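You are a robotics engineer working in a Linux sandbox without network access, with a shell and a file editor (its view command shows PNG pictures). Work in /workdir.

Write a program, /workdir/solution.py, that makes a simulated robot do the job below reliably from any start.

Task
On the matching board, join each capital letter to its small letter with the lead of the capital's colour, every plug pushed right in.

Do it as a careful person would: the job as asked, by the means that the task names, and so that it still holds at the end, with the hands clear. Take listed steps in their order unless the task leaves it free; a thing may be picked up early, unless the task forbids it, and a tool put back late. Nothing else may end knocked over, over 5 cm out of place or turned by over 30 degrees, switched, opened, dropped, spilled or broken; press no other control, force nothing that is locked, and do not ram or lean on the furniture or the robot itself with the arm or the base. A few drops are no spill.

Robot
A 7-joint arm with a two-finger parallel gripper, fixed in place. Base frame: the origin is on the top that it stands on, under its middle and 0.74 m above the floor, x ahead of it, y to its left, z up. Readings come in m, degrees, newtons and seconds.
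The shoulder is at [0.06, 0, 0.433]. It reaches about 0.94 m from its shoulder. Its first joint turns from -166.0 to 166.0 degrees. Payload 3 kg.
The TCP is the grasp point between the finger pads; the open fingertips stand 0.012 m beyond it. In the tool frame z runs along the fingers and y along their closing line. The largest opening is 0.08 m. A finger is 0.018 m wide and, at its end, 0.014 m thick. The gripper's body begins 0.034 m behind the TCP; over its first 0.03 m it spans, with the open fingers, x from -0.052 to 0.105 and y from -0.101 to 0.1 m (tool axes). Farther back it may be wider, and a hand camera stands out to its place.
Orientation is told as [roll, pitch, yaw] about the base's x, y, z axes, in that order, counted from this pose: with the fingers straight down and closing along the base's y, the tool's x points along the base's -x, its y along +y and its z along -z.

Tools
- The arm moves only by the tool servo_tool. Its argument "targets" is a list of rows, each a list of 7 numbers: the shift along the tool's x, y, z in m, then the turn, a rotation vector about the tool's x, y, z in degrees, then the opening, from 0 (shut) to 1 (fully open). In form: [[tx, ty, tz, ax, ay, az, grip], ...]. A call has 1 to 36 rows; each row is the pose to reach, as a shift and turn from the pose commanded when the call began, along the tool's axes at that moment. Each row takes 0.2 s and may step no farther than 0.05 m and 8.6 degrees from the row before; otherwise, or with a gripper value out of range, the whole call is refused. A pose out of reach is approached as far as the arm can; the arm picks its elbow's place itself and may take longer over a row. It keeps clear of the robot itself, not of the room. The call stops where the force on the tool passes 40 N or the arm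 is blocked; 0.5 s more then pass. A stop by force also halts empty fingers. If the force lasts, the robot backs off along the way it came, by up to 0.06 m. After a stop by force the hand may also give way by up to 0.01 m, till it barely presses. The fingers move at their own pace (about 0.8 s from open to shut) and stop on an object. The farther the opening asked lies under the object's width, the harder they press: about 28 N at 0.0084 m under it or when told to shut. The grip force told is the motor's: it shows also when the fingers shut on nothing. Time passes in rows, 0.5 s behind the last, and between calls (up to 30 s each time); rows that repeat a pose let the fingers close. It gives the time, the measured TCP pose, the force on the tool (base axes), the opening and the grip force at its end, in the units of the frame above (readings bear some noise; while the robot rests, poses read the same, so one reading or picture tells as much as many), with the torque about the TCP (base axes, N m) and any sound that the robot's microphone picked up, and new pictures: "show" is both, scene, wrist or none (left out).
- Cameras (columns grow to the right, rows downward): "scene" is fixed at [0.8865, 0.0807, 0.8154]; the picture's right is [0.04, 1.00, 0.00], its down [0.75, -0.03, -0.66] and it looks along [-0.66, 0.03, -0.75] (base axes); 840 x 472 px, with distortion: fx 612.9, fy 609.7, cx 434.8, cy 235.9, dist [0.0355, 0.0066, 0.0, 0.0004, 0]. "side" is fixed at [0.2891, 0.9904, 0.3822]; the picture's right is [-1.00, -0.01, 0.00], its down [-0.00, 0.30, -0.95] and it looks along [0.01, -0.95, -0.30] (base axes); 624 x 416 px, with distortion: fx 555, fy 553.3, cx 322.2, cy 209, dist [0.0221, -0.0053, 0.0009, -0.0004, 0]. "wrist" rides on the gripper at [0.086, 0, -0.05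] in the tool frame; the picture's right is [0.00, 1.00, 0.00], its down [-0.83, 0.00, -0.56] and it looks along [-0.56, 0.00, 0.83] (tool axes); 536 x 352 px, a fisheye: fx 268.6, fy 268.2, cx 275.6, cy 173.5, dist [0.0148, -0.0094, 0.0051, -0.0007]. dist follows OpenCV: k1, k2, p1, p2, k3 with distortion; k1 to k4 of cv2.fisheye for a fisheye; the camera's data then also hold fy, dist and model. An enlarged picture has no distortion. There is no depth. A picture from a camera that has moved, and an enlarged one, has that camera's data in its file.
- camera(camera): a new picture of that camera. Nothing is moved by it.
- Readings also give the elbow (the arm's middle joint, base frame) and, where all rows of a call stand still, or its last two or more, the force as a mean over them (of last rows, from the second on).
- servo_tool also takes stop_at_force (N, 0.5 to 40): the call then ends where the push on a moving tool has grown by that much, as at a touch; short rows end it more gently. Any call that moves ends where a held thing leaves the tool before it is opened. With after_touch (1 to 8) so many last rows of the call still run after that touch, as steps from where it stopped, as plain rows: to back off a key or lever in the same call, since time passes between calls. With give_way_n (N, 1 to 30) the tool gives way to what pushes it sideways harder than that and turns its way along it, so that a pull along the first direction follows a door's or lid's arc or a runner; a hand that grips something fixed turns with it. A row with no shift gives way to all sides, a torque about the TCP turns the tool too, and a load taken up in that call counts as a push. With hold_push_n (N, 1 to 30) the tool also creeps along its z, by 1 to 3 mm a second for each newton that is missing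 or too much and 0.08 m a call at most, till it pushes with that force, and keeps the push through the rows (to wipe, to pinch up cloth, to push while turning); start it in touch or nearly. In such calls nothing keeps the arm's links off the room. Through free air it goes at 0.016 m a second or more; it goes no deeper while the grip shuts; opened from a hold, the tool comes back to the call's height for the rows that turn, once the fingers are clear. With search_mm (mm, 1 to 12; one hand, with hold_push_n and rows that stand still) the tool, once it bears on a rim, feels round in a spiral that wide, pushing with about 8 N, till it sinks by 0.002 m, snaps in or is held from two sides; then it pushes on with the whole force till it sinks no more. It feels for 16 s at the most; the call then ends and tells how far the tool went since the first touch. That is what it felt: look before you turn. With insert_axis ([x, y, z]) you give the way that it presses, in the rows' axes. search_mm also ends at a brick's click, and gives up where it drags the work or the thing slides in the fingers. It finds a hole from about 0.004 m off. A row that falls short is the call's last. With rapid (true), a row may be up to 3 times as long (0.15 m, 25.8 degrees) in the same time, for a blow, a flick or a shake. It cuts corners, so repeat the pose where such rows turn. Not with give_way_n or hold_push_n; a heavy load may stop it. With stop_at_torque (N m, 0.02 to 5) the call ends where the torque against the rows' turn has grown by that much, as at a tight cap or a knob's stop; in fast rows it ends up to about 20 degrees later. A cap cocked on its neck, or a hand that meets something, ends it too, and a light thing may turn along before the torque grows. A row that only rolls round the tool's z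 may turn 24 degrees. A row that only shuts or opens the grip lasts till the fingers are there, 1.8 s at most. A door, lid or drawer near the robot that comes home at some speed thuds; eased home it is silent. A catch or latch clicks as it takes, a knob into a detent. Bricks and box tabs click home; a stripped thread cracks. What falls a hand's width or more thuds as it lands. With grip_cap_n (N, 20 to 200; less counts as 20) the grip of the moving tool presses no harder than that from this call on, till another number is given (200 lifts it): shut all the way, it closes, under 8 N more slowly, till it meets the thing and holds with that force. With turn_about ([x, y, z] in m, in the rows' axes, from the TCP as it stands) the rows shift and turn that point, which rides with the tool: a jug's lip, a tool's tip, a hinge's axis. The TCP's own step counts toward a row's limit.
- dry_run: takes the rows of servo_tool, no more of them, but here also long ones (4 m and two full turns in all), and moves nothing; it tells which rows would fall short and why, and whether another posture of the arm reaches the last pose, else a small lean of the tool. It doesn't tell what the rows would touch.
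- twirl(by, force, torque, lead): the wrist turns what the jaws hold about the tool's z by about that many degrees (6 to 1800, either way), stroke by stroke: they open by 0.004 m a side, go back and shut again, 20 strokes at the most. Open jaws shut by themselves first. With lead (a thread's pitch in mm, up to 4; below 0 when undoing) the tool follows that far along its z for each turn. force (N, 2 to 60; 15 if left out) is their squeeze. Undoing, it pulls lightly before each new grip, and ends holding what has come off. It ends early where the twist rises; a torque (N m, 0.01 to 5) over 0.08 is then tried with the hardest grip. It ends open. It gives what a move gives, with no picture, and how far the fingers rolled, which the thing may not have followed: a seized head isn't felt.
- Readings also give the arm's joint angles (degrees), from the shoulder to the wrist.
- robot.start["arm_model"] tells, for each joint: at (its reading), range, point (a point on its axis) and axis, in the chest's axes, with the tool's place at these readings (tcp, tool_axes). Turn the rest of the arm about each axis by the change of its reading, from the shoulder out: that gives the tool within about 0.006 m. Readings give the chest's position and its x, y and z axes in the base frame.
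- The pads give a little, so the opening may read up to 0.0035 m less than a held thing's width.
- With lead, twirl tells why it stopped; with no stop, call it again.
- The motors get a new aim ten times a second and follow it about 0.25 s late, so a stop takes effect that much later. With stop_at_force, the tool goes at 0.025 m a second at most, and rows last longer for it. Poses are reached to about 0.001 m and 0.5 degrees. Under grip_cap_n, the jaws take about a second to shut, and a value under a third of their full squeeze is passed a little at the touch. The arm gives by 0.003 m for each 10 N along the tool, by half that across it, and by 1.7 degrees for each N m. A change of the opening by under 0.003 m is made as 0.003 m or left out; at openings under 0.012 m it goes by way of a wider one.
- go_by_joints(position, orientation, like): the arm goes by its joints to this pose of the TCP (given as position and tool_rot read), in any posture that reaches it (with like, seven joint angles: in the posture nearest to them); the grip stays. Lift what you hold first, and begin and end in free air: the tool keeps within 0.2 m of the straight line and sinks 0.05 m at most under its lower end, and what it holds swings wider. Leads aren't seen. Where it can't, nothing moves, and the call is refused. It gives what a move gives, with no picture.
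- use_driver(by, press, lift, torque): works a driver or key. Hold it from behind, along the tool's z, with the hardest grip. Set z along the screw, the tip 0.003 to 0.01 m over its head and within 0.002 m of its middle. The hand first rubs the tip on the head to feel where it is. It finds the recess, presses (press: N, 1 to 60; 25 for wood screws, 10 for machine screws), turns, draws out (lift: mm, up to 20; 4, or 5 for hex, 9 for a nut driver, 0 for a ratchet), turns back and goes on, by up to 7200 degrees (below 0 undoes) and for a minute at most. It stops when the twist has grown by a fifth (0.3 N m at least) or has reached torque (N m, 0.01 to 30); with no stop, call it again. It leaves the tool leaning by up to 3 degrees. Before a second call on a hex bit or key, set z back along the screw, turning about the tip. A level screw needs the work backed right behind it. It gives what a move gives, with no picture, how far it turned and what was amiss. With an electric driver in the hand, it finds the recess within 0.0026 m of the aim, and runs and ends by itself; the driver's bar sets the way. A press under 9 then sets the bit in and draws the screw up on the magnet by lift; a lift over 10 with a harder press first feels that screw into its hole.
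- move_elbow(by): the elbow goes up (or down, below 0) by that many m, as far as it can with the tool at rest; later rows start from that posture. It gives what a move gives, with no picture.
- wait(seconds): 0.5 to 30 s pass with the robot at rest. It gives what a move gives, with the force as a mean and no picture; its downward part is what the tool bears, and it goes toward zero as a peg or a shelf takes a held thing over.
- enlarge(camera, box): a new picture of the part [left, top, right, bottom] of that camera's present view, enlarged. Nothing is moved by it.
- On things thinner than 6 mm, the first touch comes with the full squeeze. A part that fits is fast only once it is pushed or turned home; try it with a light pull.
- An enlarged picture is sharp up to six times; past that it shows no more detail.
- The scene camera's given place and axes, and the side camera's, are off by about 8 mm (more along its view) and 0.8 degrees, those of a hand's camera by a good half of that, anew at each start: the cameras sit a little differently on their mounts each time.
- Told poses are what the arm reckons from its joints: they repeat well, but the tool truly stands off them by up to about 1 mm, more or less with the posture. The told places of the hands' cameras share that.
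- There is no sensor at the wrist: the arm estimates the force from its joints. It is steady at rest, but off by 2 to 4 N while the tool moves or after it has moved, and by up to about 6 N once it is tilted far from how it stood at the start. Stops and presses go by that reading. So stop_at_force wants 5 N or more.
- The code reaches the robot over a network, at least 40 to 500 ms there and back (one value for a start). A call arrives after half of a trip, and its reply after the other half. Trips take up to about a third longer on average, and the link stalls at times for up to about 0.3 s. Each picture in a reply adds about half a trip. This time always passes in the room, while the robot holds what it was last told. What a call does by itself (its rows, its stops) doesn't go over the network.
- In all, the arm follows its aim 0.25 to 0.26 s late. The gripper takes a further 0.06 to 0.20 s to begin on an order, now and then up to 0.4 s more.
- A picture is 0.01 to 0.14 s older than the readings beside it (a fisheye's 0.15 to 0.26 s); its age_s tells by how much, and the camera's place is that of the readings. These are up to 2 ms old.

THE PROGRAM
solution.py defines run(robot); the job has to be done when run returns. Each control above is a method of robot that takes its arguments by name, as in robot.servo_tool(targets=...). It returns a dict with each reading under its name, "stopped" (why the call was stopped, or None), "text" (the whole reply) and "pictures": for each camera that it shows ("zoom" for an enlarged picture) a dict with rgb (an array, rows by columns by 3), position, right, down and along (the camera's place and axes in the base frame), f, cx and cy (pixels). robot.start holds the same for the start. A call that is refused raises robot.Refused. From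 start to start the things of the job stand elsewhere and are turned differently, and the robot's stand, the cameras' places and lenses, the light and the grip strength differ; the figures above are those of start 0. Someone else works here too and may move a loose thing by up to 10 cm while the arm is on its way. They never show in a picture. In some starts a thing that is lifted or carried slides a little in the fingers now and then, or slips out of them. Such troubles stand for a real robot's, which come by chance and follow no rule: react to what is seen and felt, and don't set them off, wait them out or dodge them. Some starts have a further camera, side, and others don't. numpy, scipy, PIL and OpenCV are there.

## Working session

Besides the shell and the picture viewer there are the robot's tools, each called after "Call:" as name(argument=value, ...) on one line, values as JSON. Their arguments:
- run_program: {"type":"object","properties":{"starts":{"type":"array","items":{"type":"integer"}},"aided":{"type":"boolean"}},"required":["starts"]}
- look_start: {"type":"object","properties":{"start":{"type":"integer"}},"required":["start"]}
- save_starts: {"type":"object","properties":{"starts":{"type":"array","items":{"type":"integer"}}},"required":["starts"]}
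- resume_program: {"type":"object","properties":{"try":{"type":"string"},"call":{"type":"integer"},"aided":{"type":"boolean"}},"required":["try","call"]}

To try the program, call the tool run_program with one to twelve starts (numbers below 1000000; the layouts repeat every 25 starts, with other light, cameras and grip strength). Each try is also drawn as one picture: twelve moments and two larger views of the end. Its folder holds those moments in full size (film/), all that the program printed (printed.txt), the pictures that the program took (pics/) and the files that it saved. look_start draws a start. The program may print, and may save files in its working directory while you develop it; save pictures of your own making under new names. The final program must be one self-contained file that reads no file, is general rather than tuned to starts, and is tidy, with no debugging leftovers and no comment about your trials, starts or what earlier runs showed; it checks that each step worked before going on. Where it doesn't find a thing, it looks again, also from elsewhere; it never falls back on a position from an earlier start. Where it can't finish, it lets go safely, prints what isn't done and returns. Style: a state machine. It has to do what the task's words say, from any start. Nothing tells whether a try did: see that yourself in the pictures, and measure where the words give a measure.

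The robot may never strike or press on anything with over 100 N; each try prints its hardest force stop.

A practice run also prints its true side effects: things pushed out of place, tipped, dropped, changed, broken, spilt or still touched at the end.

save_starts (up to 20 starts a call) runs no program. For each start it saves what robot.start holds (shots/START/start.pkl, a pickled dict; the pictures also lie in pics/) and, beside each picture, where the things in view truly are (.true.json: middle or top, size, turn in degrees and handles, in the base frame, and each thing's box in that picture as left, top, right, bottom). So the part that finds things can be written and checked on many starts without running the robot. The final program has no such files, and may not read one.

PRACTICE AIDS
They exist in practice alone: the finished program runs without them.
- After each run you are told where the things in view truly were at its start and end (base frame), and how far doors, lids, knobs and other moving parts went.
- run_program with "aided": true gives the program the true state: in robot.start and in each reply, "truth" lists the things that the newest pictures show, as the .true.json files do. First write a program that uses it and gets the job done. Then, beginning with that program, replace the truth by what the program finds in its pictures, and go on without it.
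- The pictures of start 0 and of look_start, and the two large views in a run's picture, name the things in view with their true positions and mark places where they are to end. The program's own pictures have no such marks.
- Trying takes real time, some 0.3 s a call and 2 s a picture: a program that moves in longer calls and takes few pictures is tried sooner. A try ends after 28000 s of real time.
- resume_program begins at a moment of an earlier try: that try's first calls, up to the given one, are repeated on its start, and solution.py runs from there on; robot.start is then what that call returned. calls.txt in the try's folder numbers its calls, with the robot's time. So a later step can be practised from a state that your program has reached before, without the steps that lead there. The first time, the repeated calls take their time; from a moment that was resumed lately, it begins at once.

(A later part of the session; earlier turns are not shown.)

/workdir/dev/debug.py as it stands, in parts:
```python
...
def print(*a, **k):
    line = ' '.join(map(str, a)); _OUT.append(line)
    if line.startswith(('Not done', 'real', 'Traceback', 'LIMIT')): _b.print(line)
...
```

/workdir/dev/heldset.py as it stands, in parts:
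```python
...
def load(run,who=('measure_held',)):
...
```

View /workdir/runs/040_start205/film.png

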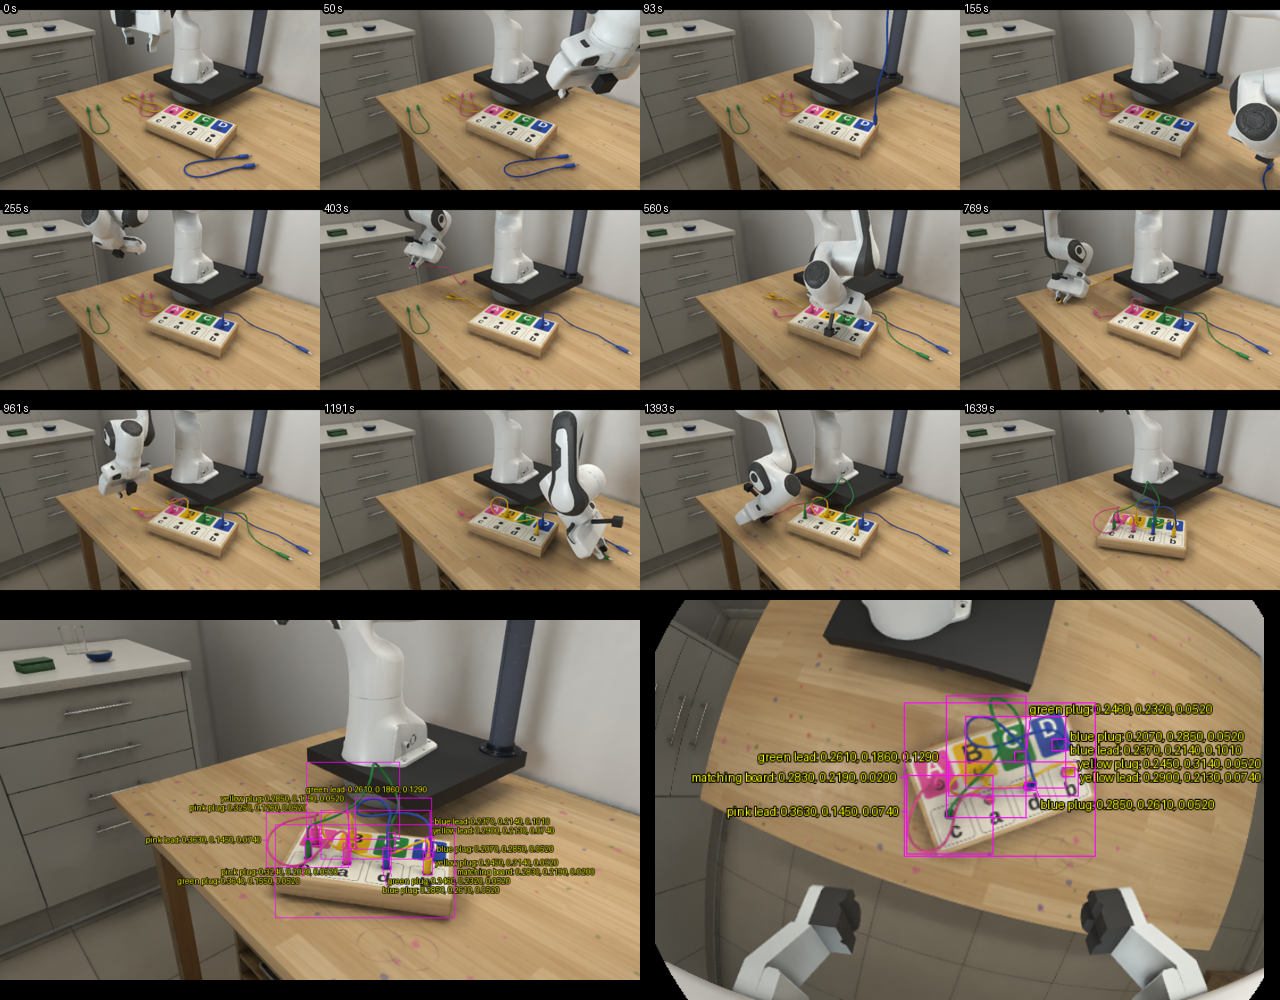

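```bash
cd /workdir; cat > dev/check.py <<'EOF'
import numpy as np, json, glob, pickle
D = {
200: ((0.332,0.162,98),(0.332,0.162,98),[(0.362,0.133),(0.324,0.061),(0.315,0.126),(0.343,0.263),(0.372,0.068),(0.305,0.191),(0.353,0.198),(0.295,0.256)]),
201: ((0.288,0.193,89),(0.288,0.193,89),[(0.263,0.095),(0.313,0.16),(0.265,0.161),(0.316,0.292),(0.312,0.094),(0.267,0.227),(0.268,0.293),(0.315,0.226)]),
202: (None,(0.294,0.148,84),[(0.262,0.052),(0.316,0.112),(0.269,0.117),(0.33,0.244),(0.276,0.183),(0.309,0.047),(0.283,0.249),(0.323,0.178)]),
203: (None,(0.291,0.226,63),[(0.226,0.147),(0.299,0.184),(0.256,0.206),(0.359,0.302),(0.286,0.265),(0.269,0.126),(0.329,0.244),(0.316,0.324)]),
204: ((0.294,0.223,90),(0.294,0.223,90),[(0.32,0.19),(0.272,0.124),(0.272,0.19),(0.319,0.323),(0.32,0.125),(0.272,0.256),(0.32,0.256),(0.271,0.322)]),
205: ((0.243,0.209,104),(0.283,0.219,127),[(0.324,0.208),(0.325,0.126),(0.245,0.314),(0.285,0.179),(0.246,0.232),(0.364,0.155),(0.285,0.261),(0.207,0.285)]),
206: ((0.296,-0.204,92),(0.312,-0.205,85),[(0.336,-0.24),(0.282,-0.301),(0.347,-0.108),(0.288,-0.236),(0.33,-0.306),(0.293,-0.17),(0.341,-0.174),(0.299,-0.104)]),
207: ((0.246,0.241,81),(0.282,0.257,70),[(0.295,0.217),(0.227,0.171),(0.25,0.233),(0.34,0.341),(0.272,0.295),(0.272,0.155),(0.317,0.279),(0.295,0.357)]),
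208: ((0.287,-0.155,101),(0.311,-0.158,110),[(0.324,-0.258),(0.347,-0.18),(0.301,-0.196),(0.302,-0.056),(0.37,-0.242),(0.279,-0.135),(0.324,-0.118),(0.256,-0.072)]),
209: ((0.284,-0.25,80),(0.284,-0.25,80),[(0.303,-0.287),(0.244,-0.344),(0.327,-0.157),(0.256,-0.279),(0.268,-0.214),(0.292,-0.352),(0.315,-0.222),(0.279,-0.149)]),
210: ((0.292,-0.212,86),(0.294,-0.214,87),[(0.266,-0.311),(0.318,-0.248),(0.326,-0.117),(0.27,-0.245),(0.274,-0.18),(0.314,-0.314),(0.322,-0.183),(0.278,-0.114)]),
211: ((0.23,0.221,75),(0.275,0.224,60),[(0.281,0.183),(0.206,0.15),(0.239,0.207),(0.347,0.297),(0.273,0.264),(0.248,0.126),(0.314,0.24),(0.306,0.321)]),
}
S = np.array([[u, v - 0.002] for v in (0.024, -0.024) for u in np.array([-1.5,-.5,.5,1.5])*0.066])
for k,(a,b,P) in D.items():
    t=np.radians(b[2]); R=np.array([[np.cos(t),-np.sin(t)],[np.sin(t),np.cos(t)]])
    L=(np.array(P)-b[:2])@R
    d=np.linalg.norm(L[:,None]-S,axis=-1); n=['ABCDcadb'[i] for i in d.argmin(1)]
    print(k,' '.join(c+':'+''.join(sorted(n[2*i:2*i+2])) for i,c in enumerate(['pink','yellow','green','blue'])),'off %.1f mm'%(1000*d.min(1).max()), a and 'board %.1f cm %d deg'%(100*np.hypot(a[0]-b[0],a[1]-b[1]),b[2]-a[2]))
for f in sorted(glob.glob('shots/*/pics/*.true.json')):
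    s=int(f.split('/')[1])
    if s%25 in (2,3):
        T=json.load(open(f)); T=T if isinstance(T,list) else T.get('things',T)
        for t in T:
            if 'board' in t['name']: print(f,{k:v for k,v in t.items() if k in('centre','middle','turn','yaw','turned')} or t)
EOF
python3 dev/check.py; cd dev; python3 - <<'EOF'
import cv2,numpy as np,glob
ims=[]
for k in range(200,212):
    f=sorted(glob.glob('/workdir/runs/040_start%d/film/*'%k))
    if k==200: print(f)
    g=sorted(glob.glob('/workdir/runs/040_start%d/pics/*'%k))
    if k==200: print(g[-8:])
EOF
```

```text
200 pink:Aa yellow:Bb green:Cc blue:Dd off 1.7 mm board 0.0 cm 0 deg
201 pink:Aa yellow:Bb green:Cc blue:Dd off 1.4 mm board 0.0 cm 0 deg
202 pink:Aa yellow:Bb green:Cc blue:Dd off 0.6 mm None
203 pink:Aa yellow:Bb green:Cc blue:Dd off 0.9 mm None
204 pink:Aa yellow:Bb green:Cc blue:Dd off 1.4 mm board 0.0 cm 0 deg
205 pink:Aa yellow:Bb green:Cc blue:Dd off 1.2 mm board 4.1 cm 23 deg
206 pink:Aa yellow:Bb green:Cc blue:Dd off 1.0 mm board 1.6 cm -7 deg
207 pink:Aa yellow:Bb green:Cc blue:Dd off 0.8 mm board 3.9 cm -11 deg
208 pink:Aa yellow:Bb green:Cc blue:Dd off 0.8 mm board 2.4 cm 9 deg
209 pink:Aa yellow:Bb green:Cc blue:Dd off 1.2 mm board 0.0 cm 0 deg
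210 pink:Aa yellow:Bb green:Cc blue:Dd off 1.1 mm board 0.3 cm 1 deg
211 pink:Aa yellow:Bb green:Cc blue:Dd off 0.9 mm board 4.5 cm -15 deg
shots/2/pics/000_scene.true.json {'centre': [0.295, 0.149, 0.021], 'yaw': 85.0}
shots/2/pics/000_side.true.json {'centre': [0.295, 0.149, 0.021], 'yaw': 85.0}
shots/2/pics/000_wrist.true.json {'centre': [0.295, 0.149, 0.021], 'yaw': 85.0}
shots/3/pics/000_scene.true.json {'centre': [0.247, 0.219, 0.021], 'yaw': 78.0}
shots/3/pics/000_side.true.json {'centre': [0.247, 0.219, 0.021], 'yaw': 78.0}
shots/3/pics/000_wrist.true.json {'centre': [0.247, 0.219, 0.021], 'yaw': 78.0}
['/workdir/runs/040_start200/film/00_0s.png', '/workdir/runs/040_start200/film/01_35s.png', '/workdir/runs/040_start200/film/02_76s.png', '/workdir/runs/040_start200/film/03_121s.png', '/workdir/runs/040_start200/film/04_181s.png', '/workdir/runs/040_start200/film/05_255s.png', '/workdir/runs/040_start200/film/06_398s.png', '/workdir/runs/040_start200/film/07_549s.png', '/workdir/runs/040_start200/film/08_715s.png', '/workdir/runs/040_start200/film/09_837s.png', '/workdir/runs/040_start200/film/10_979s.png', '/workdir/runs/040_start200/film/11_1119s.png']
['/workdir/runs/040_start200/pics/602_zoom.json', '/workdir/runs/040_start200/pics/602_zoom.png', '/workdir/runs/040_start200/pics/603_zoom.json', '/workdir/runs/040_start200/pics/603_zoom.png', '/workdir/runs/040_start200/pics/608_zoom.json', '/workdir/runs/040_start200/pics/608_zoom.png', '/workdir/runs/040_start200/pics/609_zoom.json', '/workdir/runs/040_start200/pics/609_zoom.png']
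```

```bash
cd /workdir; python3 - <<'EOF'
import cv2,numpy as np,glob
ims=[]
for k in range(200,212):
    g=sorted(glob.glob('/workdir/runs/040_start%d/film/*'%k))[-1]
    im=cv2.imread(g); im=cv2.resize(im,(600,338),interpolation=cv2.INTER_AREA)
    cv2.putText(im,str(k),(5,24),0,0.8,(0,255,255),2); ims.append(im)
cv2.imwrite('v/a.jpg',np.vstack([np.hstack(ims[i:i+3]) for i in range(0,12,3)]),[1,90])
EOF
for d in runs/040_*; do echo $d; grep -v -E "^[0-9]+ [0-9.]+ s [a-z_]+$" $d/calls.txt | cut -d' ' -f4- | cut -c1-70 | sed -E 's/[0-9.]+/N/g' | sort | uniq -c | head -6; done
```

```text
runs/040_start200
runs/040_start201
runs/040_start202
runs/040_start203
runs/040_start204
runs/040_start205
runs/040_start206
runs/040_start207
runs/040_start208
runs/040_start209
runs/040_start210
runs/040_start211
```

View /workdir/v/a.jpg

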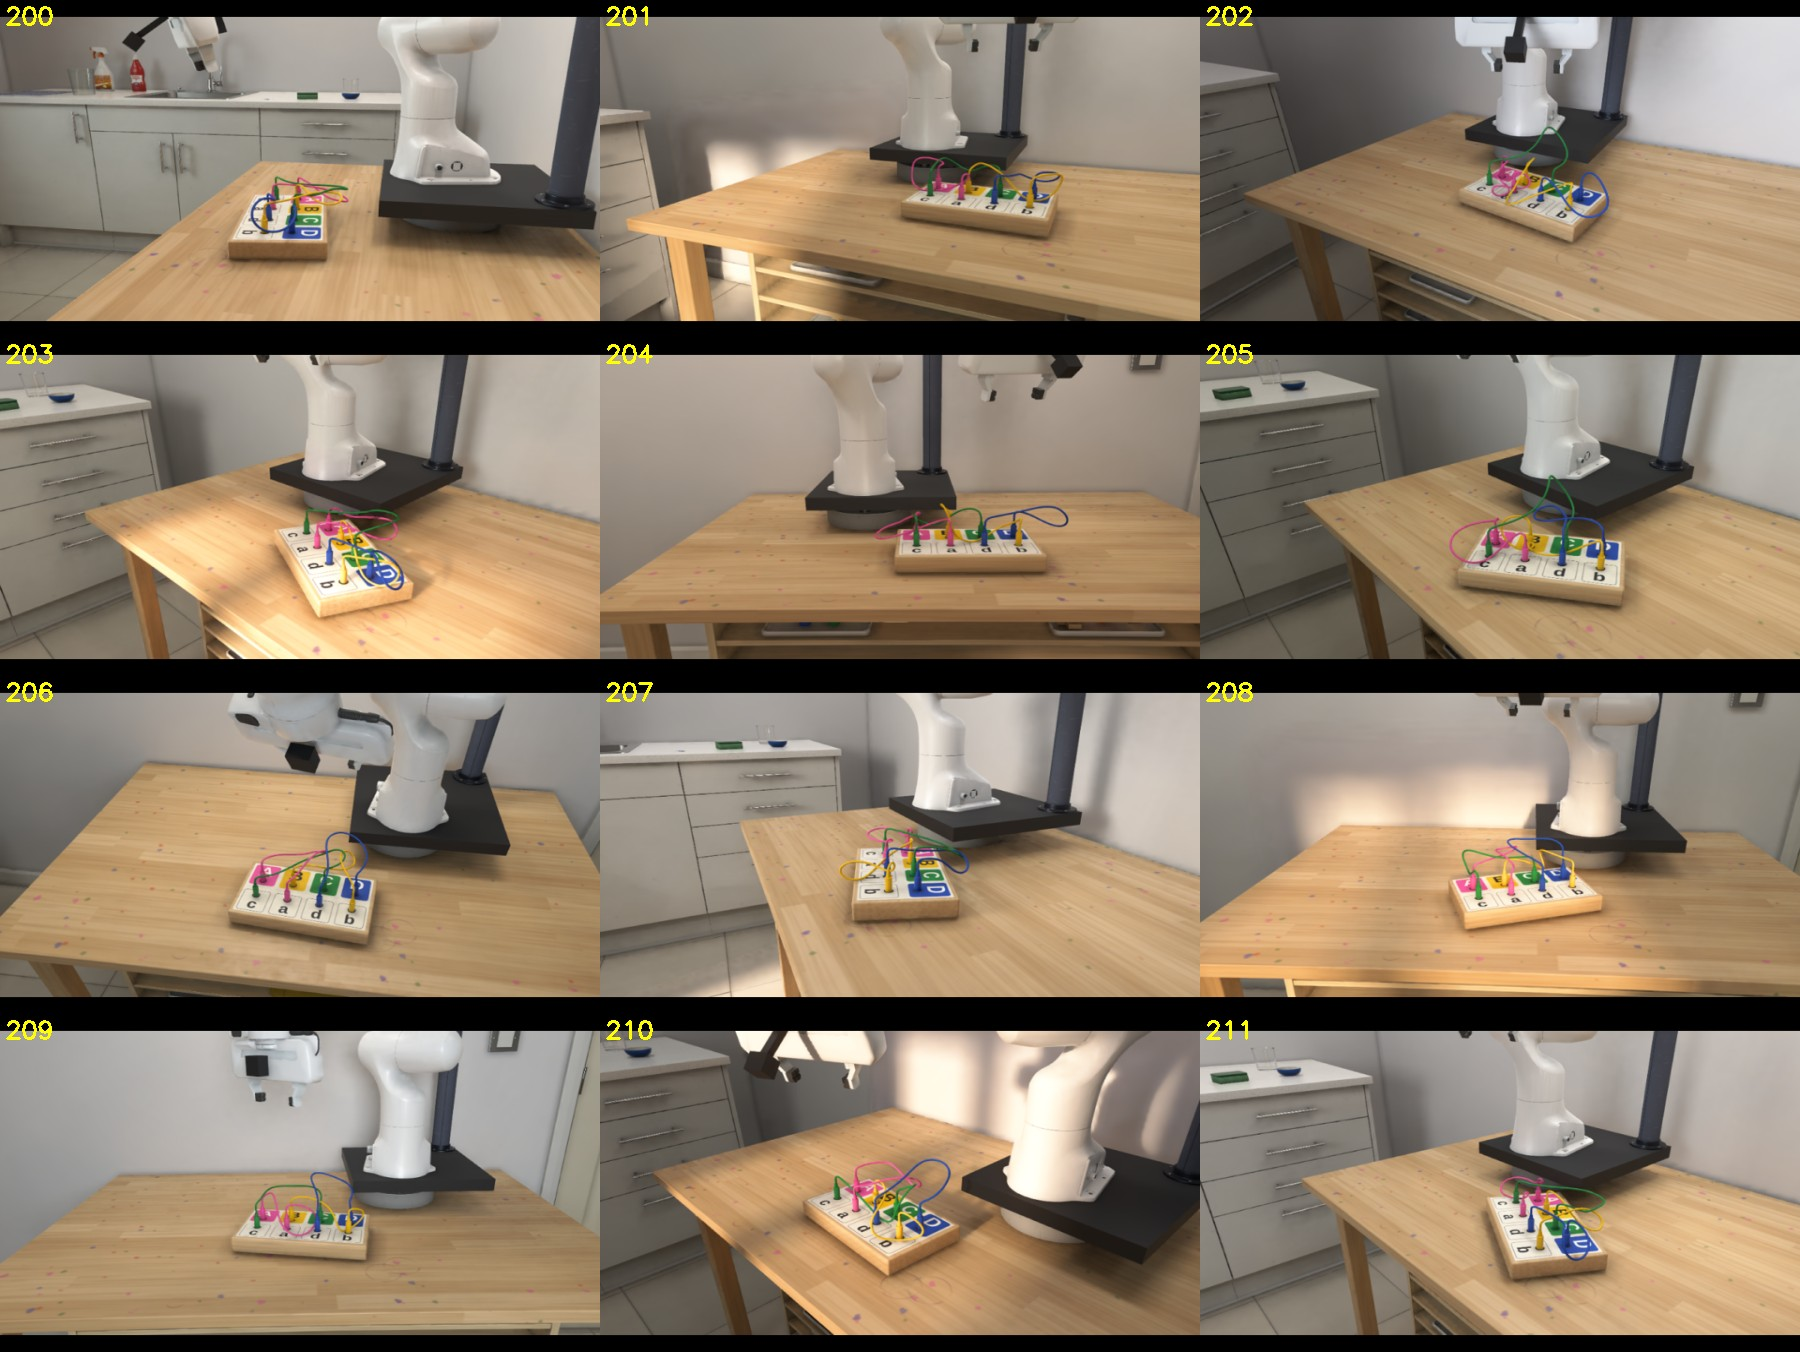

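Call:
run_program(starts=[212,213,214,215,216,217,218,219,220,221,222,223])

```text
start 212: the program ran to its end; ended at 1240 s after 668 calls; force stops 0; side effects: none; picture: runs/041_start212/film.png
truly, at the start (base frame, m): pink lead middle [0.225, -0.088, 0.004]; pink plug middle [0.256, -0.201, 0.006], turned 4.0 degrees; pink plug middle [0.214, -0.203, 0.007], turned 1.0 degrees; yellow lead middle [0.311, -0.046, 0.004]; yellow plug middle [0.327, -0.161, 0.006], turned -3.0 degrees; yellow plug middle [0.286, -0.158, 0.007], turned -6.0 degrees; green lead middle [0.379, -0.011, 0.005]; green plug middle [0.427, -0.117, 0.006], turned 13.0 degrees; green plug middle [0.388, -0.126, 0.006], turned 12.0 degrees; blue lead middle [0.406, 0.509, 0.004]; blue plug middle [0.327, 0.424, 0.006], turned -55.0 degrees; blue plug middle [0.303, 0.458, 0.007], turned -57.0 degrees; matching board middle [0.29, 0.207, 0.02], turned 62.0 degrees
truly, at the end (base frame, m): pink lead middle [0.256, 0.206, 0.081]; pink plug middle [0.225, 0.13, 0.052], turned 114.0 degrees; pink plug middle [0.298, 0.166, 0.052], turned -107.0 degrees; yellow lead middle [0.263, 0.258, 0.125]; yellow plug middle [0.359, 0.283, 0.052], turned -122.0 degrees; yellow plug middle [0.255, 0.188, 0.052], turned -166.0 degrees; green lead middle [0.262, 0.216, 0.136]; green plug middle [0.286, 0.247, 0.052], turned 123.0 degrees; green plug middle [0.267, 0.107, 0.052], turned 23.0 degrees; blue lead middle [0.275, 0.294, 0.124]; blue plug middle [0.316, 0.305, 0.052], turned 107.0 degrees; blue plug middle [0.328, 0.224, 0.052], turned 13.0 degrees; matching board middle [0.29, 0.207, 0.02], turned 62.0 degrees

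start 213: the program ran to its end; ended at 1203 s after 645 calls; force stops 0; side effects: none; picture: runs/041_start213/film.png
truly, at the start (base frame, m): pink lead middle [0.189, -0.1, 0.003]; pink plug middle [0.251, -0.199, 0.006], turned 20.0 degrees; pink plug middle [0.212, -0.213, 0.007], turned 17.0 degrees; yellow lead middle [0.21, 0.046, 0.004]; yellow plug middle [0.237, -0.066, 0.006], turned 1.0 degrees; yellow plug middle [0.181, -0.07, 0.006], turned -10.0 degrees; green lead middle [0.331, -0.085, 0.004]; green plug middle [0.4, -0.179, 0.006], turned 25.0 degrees; green plug middle [0.362, -0.196, 0.007], turned 22.0 degrees; blue lead middle [0.462, 0.411, 0.004]; blue plug middle [0.346, 0.417, 0.006], turned -105.0 degrees; blue plug middle [0.356, 0.457, 0.007], turned -107.0 degrees; matching board middle [0.285, 0.221, 0.02], turned 118.0 degrees
truly, at the end (base frame, m): pink lead middle [0.274, 0.184, 0.082]; pink plug middle [0.333, 0.126, 0.052], turned 149.0 degrees; pink plug middle [0.338, 0.207, 0.052], turned 135.0 degrees; yellow lead middle [0.232, 0.237, 0.083]; yellow plug middle [0.297, 0.181, 0.052], turned 143.0 degrees; yellow plug middle [0.267, 0.318, 0.052], turned -153.0 degrees; green lead middle [0.256, 0.182, 0.108]; green plug middle [0.262, 0.237, 0.052], turned 165.0 degrees; green plug middle [0.373, 0.151, 0.052], turned 1.0 degrees; blue lead middle [0.232, 0.33, 0.093]; blue plug middle [0.302, 0.263, 0.052], turned -83.0 degrees; blue plug middle [0.226, 0.292, 0.052], turned 163.0 degrees; matching board middle [0.298, 0.221, 0.02], turned 122.0 degrees

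start 214: the program ran to its end; ended at 1187 s after 624 calls; force stops 0; side effects: none; picture: runs/041_start214/film.png
truly, at the start (base frame, m): pink lead middle [0.229, -0.041, 0.004]; pink plug middle [0.215, -0.157, 0.006], turned -18.0 degrees; pink plug middle [0.176, -0.143, 0.007], turned -21.0 degrees; yellow lead middle [0.329, -0.102, 0.004]; yellow plug middle [0.305, -0.216, 0.006], turned -24.0 degrees; yellow plug middle [0.267, -0.199, 0.007], turned -26.0 degrees; green lead middle [0.447, -0.075, 0.004]; green plug middle [0.436, -0.191, 0.006], turned -17.0 degrees; green plug middle [0.397, -0.179, 0.007], turned -19.0 degrees; blue lead middle [0.396, 0.421, 0.004]; blue plug middle [0.28, 0.412, 0.006], turned -97.0 degrees; blue plug middle [0.285, 0.453, 0.007], turned -100.0 degrees; matching board middle [0.266, 0.21, 0.02], turned 114.0 degrees
truly, at the end (base frame, m): pink lead middle [0.255, 0.183, 0.094]; pink plug middle [0.327, 0.192, 0.052], turned -100.0 degrees; pink plug middle [0.295, 0.117, 0.052], turned 129.0 degrees; yellow lead middle [0.239, 0.248, 0.092]; yellow plug middle [0.28, 0.181, 0.052], turned 137.0 degrees; yellow plug middle [0.299, 0.321, 0.052], turned -170.0 degrees; green lead middle [0.243, 0.171, 0.092]; green plug middle [0.341, 0.127, 0.052], turned -172.0 degrees; green plug middle [0.266, 0.246, 0.052], turned 135.0 degrees; blue lead middle [0.276, 0.346, 0.098]; blue plug middle [0.313, 0.256, 0.052], turned -98.0 degrees; blue plug middle [0.252, 0.31, 0.052], turned 140.0 degrees; matching board middle [0.295, 0.218, 0.02], turned 102.0 degrees

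start 215: the program ran to its end; ended at 1725 s after 832 calls; force stops 0; side effects: none; picture: runs/041_start215/film.png
truly, at the start (base frame, m): pink lead middle [0.179, -0.097, 0.004]; pink plug middle [0.247, -0.192, 0.006], turned 24.0 degrees; pink plug middle [0.209, -0.209, 0.007], turned 21.0 degrees; yellow lead middle [0.309, -0.051, 0.004]; yellow plug middle [0.327, -0.166, 0.006], turned -3.0 degrees; yellow plug middle [0.285, -0.163, 0.007], turned -6.0 degrees; green lead middle [0.501, -0.072, -0.001]; green plug middle [0.457, -0.178, 0.006], turned -34.0 degrees; green plug middle [0.423, -0.157, 0.006], turned -34.0 degrees; blue lead middle [0.328, 0.496, 0.004]; blue plug middle [0.244, 0.415, 0.006], turned -57.0 degrees; blue plug middle [0.222, 0.45, 0.007], turned -60.0 degrees
truly, at the end (base frame, m): pink lead middle [0.278, 0.102, 0.068]; pink plug middle [0.315, 0.186, 0.052], turned -64.0 degrees; pink plug middle [0.273, 0.116, 0.052], turned 156.0 degrees; yellow lead middle [0.283, 0.303, 0.078]; yellow plug middle [0.267, 0.182, 0.052], turned -154.0 degrees; yellow plug middle [0.301, 0.318, 0.052], turned 56.0 degrees; green lead middle [0.234, 0.185, 0.094]; green plug middle [0.26, 0.247, 0.052], turned 122.0 degrees; green plug middle [0.322, 0.121, 0.052], turned 102.0 degrees; blue lead middle [0.274, 0.345, 0.097]; blue plug middle [0.308, 0.252, 0.052], turned -99.0 degrees; blue plug middle [0.253, 0.313, 0.052], turned 130.0 degrees; matching board middle [0.285, 0.217, 0.02], turned 96.0 degrees

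start 216: the program ran to its end; ended at 1220 s after 646 calls; force stops 0; side effects: none; picture: runs/041_start216/film.png
truly, at the start (base frame, m): pink lead middle [0.226, 0.05, 0.004]; pink plug middle [0.222, -0.066, 0.006], turned -12.0 degrees; pink plug middle [0.183, -0.058, 0.006], turned -15.0 degrees; yellow lead middle [0.258, -0.025, 0.004]; yellow plug middle [0.32, -0.123, 0.006], turned 22.0 degrees; yellow plug middle [0.283, -0.138, 0.006], turned 22.0 degrees; green lead middle [0.392, -0.03, 0.004]; green plug middle [0.405, -0.145, 0.006], turned -5.0 degrees; green plug middle [0.364, -0.142, 0.007], turned -8.0 degrees; blue lead middle [0.312, 0.577, 0.004]; blue plug middle [0.227, 0.498, 0.006], turned -58.0 degrees; blue plug middle [0.206, 0.533, 0.007], turned -61.0 degrees; matching board middle [0.237, 0.25, 0.021], turned 105.0 degrees
truly, at the end (base frame, m): pink lead middle [0.233, 0.164, 0.129]; pink plug middle [0.243, 0.169, 0.052], turned -174.0 degrees; pink plug middle [0.279, 0.243, 0.052], turned 66.0 degrees; yellow lead middle [0.241, 0.288, 0.079]; yellow plug middle [0.231, 0.234, 0.052], turned -171.0 degrees; yellow plug middle [0.256, 0.373, 0.052], turned -58.0 degrees; green lead middle [0.205, 0.243, 0.126]; green plug middle [0.22, 0.299, 0.052], turned 144.0 degrees; green plug middle [0.29, 0.178, 0.052], turned -1.0 degrees; blue lead middle [0.176, 0.331, 0.107]; blue plug middle [0.209, 0.365, 0.052], turned 142.0 degrees; blue plug middle [0.267, 0.308, 0.052], turned 35.0 degrees; matching board middle [0.247, 0.271, 0.02], turned 100.0 degrees

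start 217: the program ran to its end; ended at 1635 s after 801 calls; force stops 0; side effects: none; picture: runs/041_start217/film.png
truly, at the start (base frame, m): pink lead middle [0.234, 0.05, 0.004]; pink plug middle [0.228, -0.066, 0.006], turned -4.0 degrees; pink plug middle [0.189, -0.057, 0.006], turned -14.0 degrees; yellow lead middle [0.284, -0.024, 0.005]; yellow plug middle [0.29, -0.14, 0.006], turned -8.0 degrees; yellow plug middle [0.25, -0.136, 0.006], turned 174.0 degrees; green lead middle [0.405, -0.028, 0.004]; green plug middle [0.413, -0.144, 0.006], turned -8.0 degrees; green plug middle [0.372, -0.139, 0.007], turned -10.0 degrees; blue lead middle [0.325, 0.443, 0.004]; blue plug middle [0.209, 0.436, 0.006], turned -98.0 degrees; blue plug middle [0.215, 0.477, 0.007], turned -101.0 degrees; matching board middle [0.282, 0.207, 0.021], turned 114.0 degrees
truly, at the end (base frame, m): pink lead middle [0.264, 0.15, 0.08]; pink plug middle [0.315, 0.11, 0.052], turned 102.0 degrees; pink plug middle [0.326, 0.19, 0.052], turned -88.0 degrees; yellow lead middle [0.278, 0.287, 0.071]; yellow plug middle [0.284, 0.168, 0.052], turned -163.0 degrees; yellow plug middle [0.264, 0.307, 0.052], turned 107.0 degrees; green lead middle [0.25, 0.157, 0.099]; green plug middle [0.357, 0.132, 0.052], turned -156.0 degrees; green plug middle [0.252, 0.226, 0.052], turned 151.0 degrees; blue lead middle [0.229, 0.321, 0.1]; blue plug middle [0.295, 0.249, 0.052], turned -144.0 degrees; blue plug middle [0.221, 0.284, 0.052], turned 155.0 degrees; matching board middle [0.287, 0.207, 0.02], turned 118.0 degrees

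start 218: the program ran to its end; ended at 1287 s after 610 calls; force stops 0; side effects: none; picture: runs/041_start218/film.png
truly, at the start (base frame, m): pink lead middle [0.255, 0.09, 0.005]; pink plug middle [0.306, -0.017, 0.006], turned 71.0 degrees; pink plug middle [0.254, -0.027, 0.006], turned 10.0 degrees; yellow lead middle [0.3, -0.041, 0.004]; yellow plug middle [0.264, -0.151, 0.006], turned -26.0 degrees; yellow plug middle [0.228, -0.133, 0.006], turned -26.0 degrees; green lead middle [0.379, -0.046, 0.004]; green plug middle [0.37, -0.162, 0.006], turned -16.0 degrees; green plug middle [0.33, -0.151, 0.007], turned -19.0 degrees; blue lead middle [0.347, 0.488, 0.004]; blue plug middle [0.232, 0.506, 0.006], turned -110.0 degrees; blue plug middle [0.247, 0.545, 0.007], turned -113.0 degrees; matching board middle [0.303, 0.27, 0.021], turned 64.0 degrees
truly, at the end (base frame, m): pink lead middle [0.229, 0.175, 0.087]; pink plug middle [0.241, 0.189, 0.052], turned 152.0 degrees; pink plug middle [0.313, 0.228, 0.052], turned -136.0 degrees; yellow lead middle [0.314, 0.347, 0.083]; yellow plug middle [0.27, 0.248, 0.052], turned 137.0 degrees; yellow plug middle [0.37, 0.347, 0.052], turned 74.0 degrees; green lead middle [0.231, 0.247, 0.075]; green plug middle [0.285, 0.168, 0.052], turned -135.0 degrees; green plug middle [0.298, 0.308, 0.052], turned 109.0 degrees; blue lead middle [0.268, 0.344, 0.1]; blue plug middle [0.341, 0.287, 0.052], turned -131.0 degrees; blue plug middle [0.326, 0.368, 0.052], turned 111.0 degrees; matching board middle [0.304, 0.269, 0.02], turned 65.0 degrees

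start 219: the program ran to its end; ended at 1327 s after 677 calls; force stops 0; side effects: none; picture: runs/041_start219/film.png
truly, at the start (base frame, m): pink lead middle [0.182, -0.435, 0.004]; pink plug middle [0.243, -0.534, 0.006], turned 20.0 degrees; pink plug middle [0.204, -0.548, 0.007], turned 18.0 degrees; yellow lead middle [0.3, -0.433, 0.004]; yellow plug middle [0.329, -0.545, 0.006], turned 3.0 degrees; yellow plug middle [0.288, -0.547, 0.007], turned 0.0 degrees; green lead middle [0.449, -0.357, 0.004]; green plug middle [0.409, -0.466, 0.006], turned -32.0 degrees; green plug middle [0.374, -0.444, 0.007], turned -34.0 degrees; blue lead middle [0.306, 0.062, 0.004]; blue plug middle [0.196, 0.023, 0.006], turned -82.0 degrees; blue plug middle [0.19, 0.064, 0.007], turned -85.0 degrees; matching board middle [0.267, -0.16, 0.02], turned 86.0 degrees
truly, at the end (base frame, m): pink lead middle [0.298, -0.174, 0.08]; pink plug middle [0.318, -0.204, 0.052], turned -106.0 degrees; pink plug middle [0.252, -0.252, 0.052], turned 100.0 degrees; yellow lead middle [0.262, -0.121, 0.108]; yellow plug middle [0.273, -0.189, 0.052], turned 105.0 degrees; yellow plug middle [0.358, -0.078, 0.052], turned 106.0 degrees; green lead middle [0.256, -0.159, 0.097]; green plug middle [0.298, -0.267, 0.052], turned -34.0 degrees; green plug middle [0.292, -0.126, 0.052], turned 119.0 degrees; blue lead middle [0.257, -0.108, 0.09]; blue plug middle [0.338, -0.141, 0.053], turned -129.0 degrees; blue plug middle [0.312, -0.064, 0.052], turned 115.0 degrees; matching board middle [0.303, -0.165, 0.02], turned 72.0 degrees

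start 220: the program ran to its end; ended at 1010 s after 542 calls; force stops 0; side effects: none; picture: runs/041_start220/film.png
truly, at the start (base frame, m): pink lead middle [0.235, 0.066, 0.004]; pink plug middle [0.22, -0.049, 0.006], turned -17.0 degrees; pink plug middle [0.182, -0.038, 0.006], turned -20.0 degrees; yellow lead middle [0.308, -0.012, 0.003]; yellow plug middle [0.321, -0.127, 0.006], turned -5.0 degrees; yellow plug middle [0.28, -0.123, 0.007], turned -8.0 degrees; green lead middle [0.374, -0.026, 0.005]; green plug middle [0.397, -0.14, 0.006], turned 0.0 degrees; green plug middle [0.357, -0.14, 0.006], turned -1.0 degrees; blue lead middle [0.31, 0.454, 0.003]; blue plug middle [0.194, 0.458, 0.006], turned -104.0 degrees; blue plug middle [0.204, 0.499, 0.006], turned -107.0 degrees; matching board middle [0.255, 0.267, 0.021], turned 104.0 degrees
truly, at the end (base frame, m): pink lead middle [0.247, 0.155, 0.081]; pink plug middle [0.259, 0.165, 0.052], turned -178.0 degrees; pink plug middle [0.289, 0.241, 0.052], turned -156.0 degrees; yellow lead middle [0.245, 0.272, 0.079]; yellow plug middle [0.242, 0.229, 0.052], turned 152.0 degrees; yellow plug middle [0.256, 0.369, 0.052], turned -59.0 degrees; green lead middle [0.216, 0.237, 0.125]; green plug middle [0.226, 0.293, 0.052], turned 154.0 degrees; green plug middle [0.306, 0.177, 0.052], turned 2.0 degrees; blue lead middle [0.226, 0.388, 0.115]; blue plug middle [0.209, 0.357, 0.052], turned 147.0 degrees; blue plug middle [0.273, 0.305, 0.052], turned 18.0 degrees; matching board middle [0.256, 0.267, 0.02], turned 105.0 degrees

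start 221: the program ran to its end; ended at 1300 s after 613 calls; force stops 0; side effects: none; picture: runs/041_start221/film.png
truly, at the start (base frame, m): pink lead middle [0.125, -0.5, 0.004]; pink plug middle [0.202, -0.587, 0.006], turned 30.0 degrees; pink plug middle [0.167, -0.608, 0.007], turned 27.0 degrees; yellow lead middle [0.328, -0.442, 0.004]; yellow plug middle [0.326, -0.558, 0.006], turned -12.0 degrees; yellow plug middle [0.286, -0.549, 0.007], turned -15.0 degrees; green lead middle [0.475, -0.444, 0.004]; green plug middle [0.451, -0.558, 0.006], turned -23.0 degrees; green plug middle [0.413, -0.542, 0.007], turned -26.0 degrees; blue lead middle [0.309, 0.061, 0.004]; blue plug middle [0.196, 0.034, 0.006], turned -88.0 degrees; blue plug middle [0.195, 0.075, 0.007], turned -90.0 degrees
truly, at the end (base frame, m): pink lead middle [0.303, -0.229, 0.08]; pink plug middle [0.301, -0.196, 0.052], turned 157.0 degrees; pink plug middle [0.239, -0.25, 0.052], turned 128.0 degrees; yellow lead middle [0.322, -0.09, 0.072]; yellow plug middle [0.33, -0.067, 0.052], turned -107.0 degrees; yellow plug middle [0.254, -0.185, 0.052], turned 114.0 degrees; green lead middle [0.307, -0.15, 0.071]; green plug middle [0.286, -0.26, 0.052], turned 171.0 degrees; green plug middle [0.269, -0.121, 0.052], turned 109.0 degrees; blue lead middle [0.234, -0.112, 0.083]; blue plug middle [0.316, -0.132, 0.052], turned -122.0 degrees; blue plug middle [0.283, -0.057, 0.052], turned 117.0 degrees; matching board middle [0.283, -0.158, 0.02], turned 77.0 degrees

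start 222: the program ran to its end; ended at 1139 s after 592 calls; force stops 0; side effects: none; picture: runs/041_start222/film.png
truly, at the start (base frame, m): pink lead middle [0.158, -0.452, 0.004]; pink plug middle [0.247, -0.528, 0.006], turned 34.0 degrees; pink plug middle [0.212, -0.554, 0.006], turned 35.0 degrees; yellow lead middle [0.248, -0.503, 0.004]; yellow plug middle [0.288, -0.611, 0.006], turned 12.0 degrees; yellow plug middle [0.249, -0.62, 0.006], turned 12.0 degrees; green lead middle [0.337, -0.477, 0.004]; green plug middle [0.363, -0.59, 0.006], turned 2.0 degrees; green plug middle [0.322, -0.591, 0.007], turned -1.0 degrees; blue lead middle [0.344, 0.124, 0.004]; blue plug middle [0.243, 0.066, 0.006], turned -71.0 degrees; blue plug middle [0.23, 0.105, 0.007], turned -74.0 degrees; matching board middle [0.298, -0.187, 0.02], turned 76.0 degrees
truly, at the end (base frame, m): pink lead middle [0.292, -0.194, 0.08]; pink plug middle [0.316, -0.225, 0.052], turned -116.0 degrees; pink plug middle [0.254, -0.278, 0.052], turned 148.0 degrees; yellow lead middle [0.26, -0.13, 0.087]; yellow plug middle [0.269, -0.214, 0.052], turned 150.0 degrees; yellow plug middle [0.346, -0.097, 0.052], turned 139.0 degrees; green lead middle [0.24, -0.186, 0.109]; green plug middle [0.284, -0.15, 0.052], turned 121.0 degrees; green plug middle [0.301, -0.289, 0.052], turned -37.0 degrees; blue lead middle [0.252, -0.11, 0.109]; blue plug middle [0.3, -0.085, 0.052], turned 116.0 degrees; blue plug middle [0.331, -0.161, 0.052], turned 88.0 degrees; matching board middle [0.298, -0.187, 0.02], turned 77.0 degrees

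start 223: the program ran to its end; ended at 1317 s after 733 calls; force stops 0; side effects: lead green is still touched; picture: runs/041_start223/film.png
truly, at the start (base frame, m): pink lead middle [0.243, -0.039, 0.004]; pink plug middle [0.24, -0.153, 0.006], turned -8.0 degrees; pink plug middle [0.2, -0.148, 0.008], turned -15.0 degrees; yellow lead middle [0.268, -0.054, 0.005]; yellow plug middle [0.323, -0.157, 0.006], turned 17.0 degrees; yellow plug middle [0.284, -0.169, 0.006], turned 16.0 degrees; green lead middle [0.419, 0.003, 0.004]; green plug middle [0.439, -0.112, 0.006], turned -1.0 degrees; green plug middle [0.398, -0.111, 0.007], turned -4.0 degrees; blue lead middle [0.348, 0.531, 0.004]; blue plug middle [0.237, 0.496, 0.006], turned -84.0 degrees; blue plug middle [0.233, 0.537, 0.007], turned -87.0 degrees; matching board middle [0.25, 0.263, 0.02], turned 82.0 degrees
truly, at the end (base frame, m): pink lead middle [0.251, 0.204, 0.075]; pink plug middle [0.214, 0.168, 0.052], turned 135.0 degrees; pink plug middle [0.271, 0.226, 0.054], turned -89.0 degrees; yellow lead middle [0.26, 0.314, 0.087]; yellow plug middle [0.224, 0.233, 0.052], turned -175.0 degrees; yellow plug middle [0.291, 0.357, 0.052], turned 137.0 degrees; green lead middle [0.189, 0.214, 0.078]; green plug middle [0.262, 0.161, 0.052], turned -117.0 degrees; green plug middle [0.234, 0.298, 0.052], turned 128.0 degrees; blue lead middle [0.252, 0.378, 0.074]; blue plug middle [0.281, 0.291, 0.052], turned -123.0 degrees; blue plug middle [0.243, 0.364, 0.052], turned 122.0 degrees; matching board middle [0.25, 0.263, 0.02], turned 82.0 degrees
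```

```bash
cd /workdir; md5sum solution.py; for d in runs/041_*; do echo "$d: $(cat $d/printed.txt | head -5)"; done; tail -45 runs/041_start223/calls.txt | tr '\n' ';'; ls runs/041_start223/pics | grep png | tail -22 | tr '\n' ' '; python3 - <<'EOF'
import json,glob
for f in sorted(glob.glob('/workdir/shots/*/pics/000_scene.true.json')):
    s=int(f.split('/')[3])
    if s%25 in (15,21):
        T=json.load(open(f)); T=T if isinstance(T,list) else T.get('things',T)
        print(s,[(t['centre'],t['yaw']) for t in T if 'board' in t['name']])
EOF
```

```text
a6504c48a5736876d1d8eb9ec350a0bd  solution.py
runs/041_start212: 
runs/041_start213: 
runs/041_start214: 
runs/041_start215: 
runs/041_start216: 
runs/041_start217: 
runs/041_start218: 
runs/041_start219: 
runs/041_start220: 
runs/041_start221: 
runs/041_start222: 
runs/041_start223: 
689 1254.7 s servo_tool;690 1255.6 s move_elbow;691 1257.0 s servo_tool;692 1257.8 s move_elbow;693 1261.4 s servo_tool;694 1261.5 s enlarge;695 1261.6 s enlarge;696 1267.2 s servo_tool;697 1268.1 s servo_tool;698 1268.2 s enlarge;699 1268.8 s enlarge;700 1270.0 s servo_tool;701 1271.0 s servo_tool;702 1272.0 s servo_tool;703 1275.3 s servo_tool;704 1276.7 s servo_tool;705 1279.2 s servo_tool;706 1280.4 s servo_tool;707 1283.4 s servo_tool;708 1283.4 s enlarge;709 1287.2 s servo_tool;710 1288.9 s servo_tool;711 1290.2 s move_elbow;712 1293.7 s servo_tool;713 1297.5 s servo_tool;714 1298.6 s servo_tool;715 1298.7 s enlarge;716 1298.8 s enlarge;717 1304.6 s servo_tool;718 1305.5 s move_elbow;719 1306.8 s servo_tool;720 1306.9 s enlarge;721 1307.1 s enlarge;722 1307.4 s enlarge;723 1307.6 s enlarge;724 1307.9 s enlarge;725 1308.1 s enlarge;726 1308.3 s enlarge;727 1308.6 s enlarge;728 1311.8 s servo_tool;729 1312.7 s move_elbow;730 1314.0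 s servo_tool;731 1314.1 s enlarge;732 1314.3 s enlarge;733 1316.6 s servo_tool;721_zoom.png 726_zoom.png 728_zoom.png 739_zoom.png 740_zoom.png 753_zoom.png 754_zoom.png 757_zoom.png 758_zoom.png 767_zoom.png 774_zoom.png 775_zoom.png 779_zoom.png 780_zoom.png 781_zoom.png 782_zoom.png 783_zoom.png 784_zoom.png 785_zoom.png 786_zoom.png 791_zoom.png 792_zoom.png 15 [([0.27, 0.217, 0.02], 90.0)]
21 [([0.283, -0.158, 0.02], 77.0)]
```

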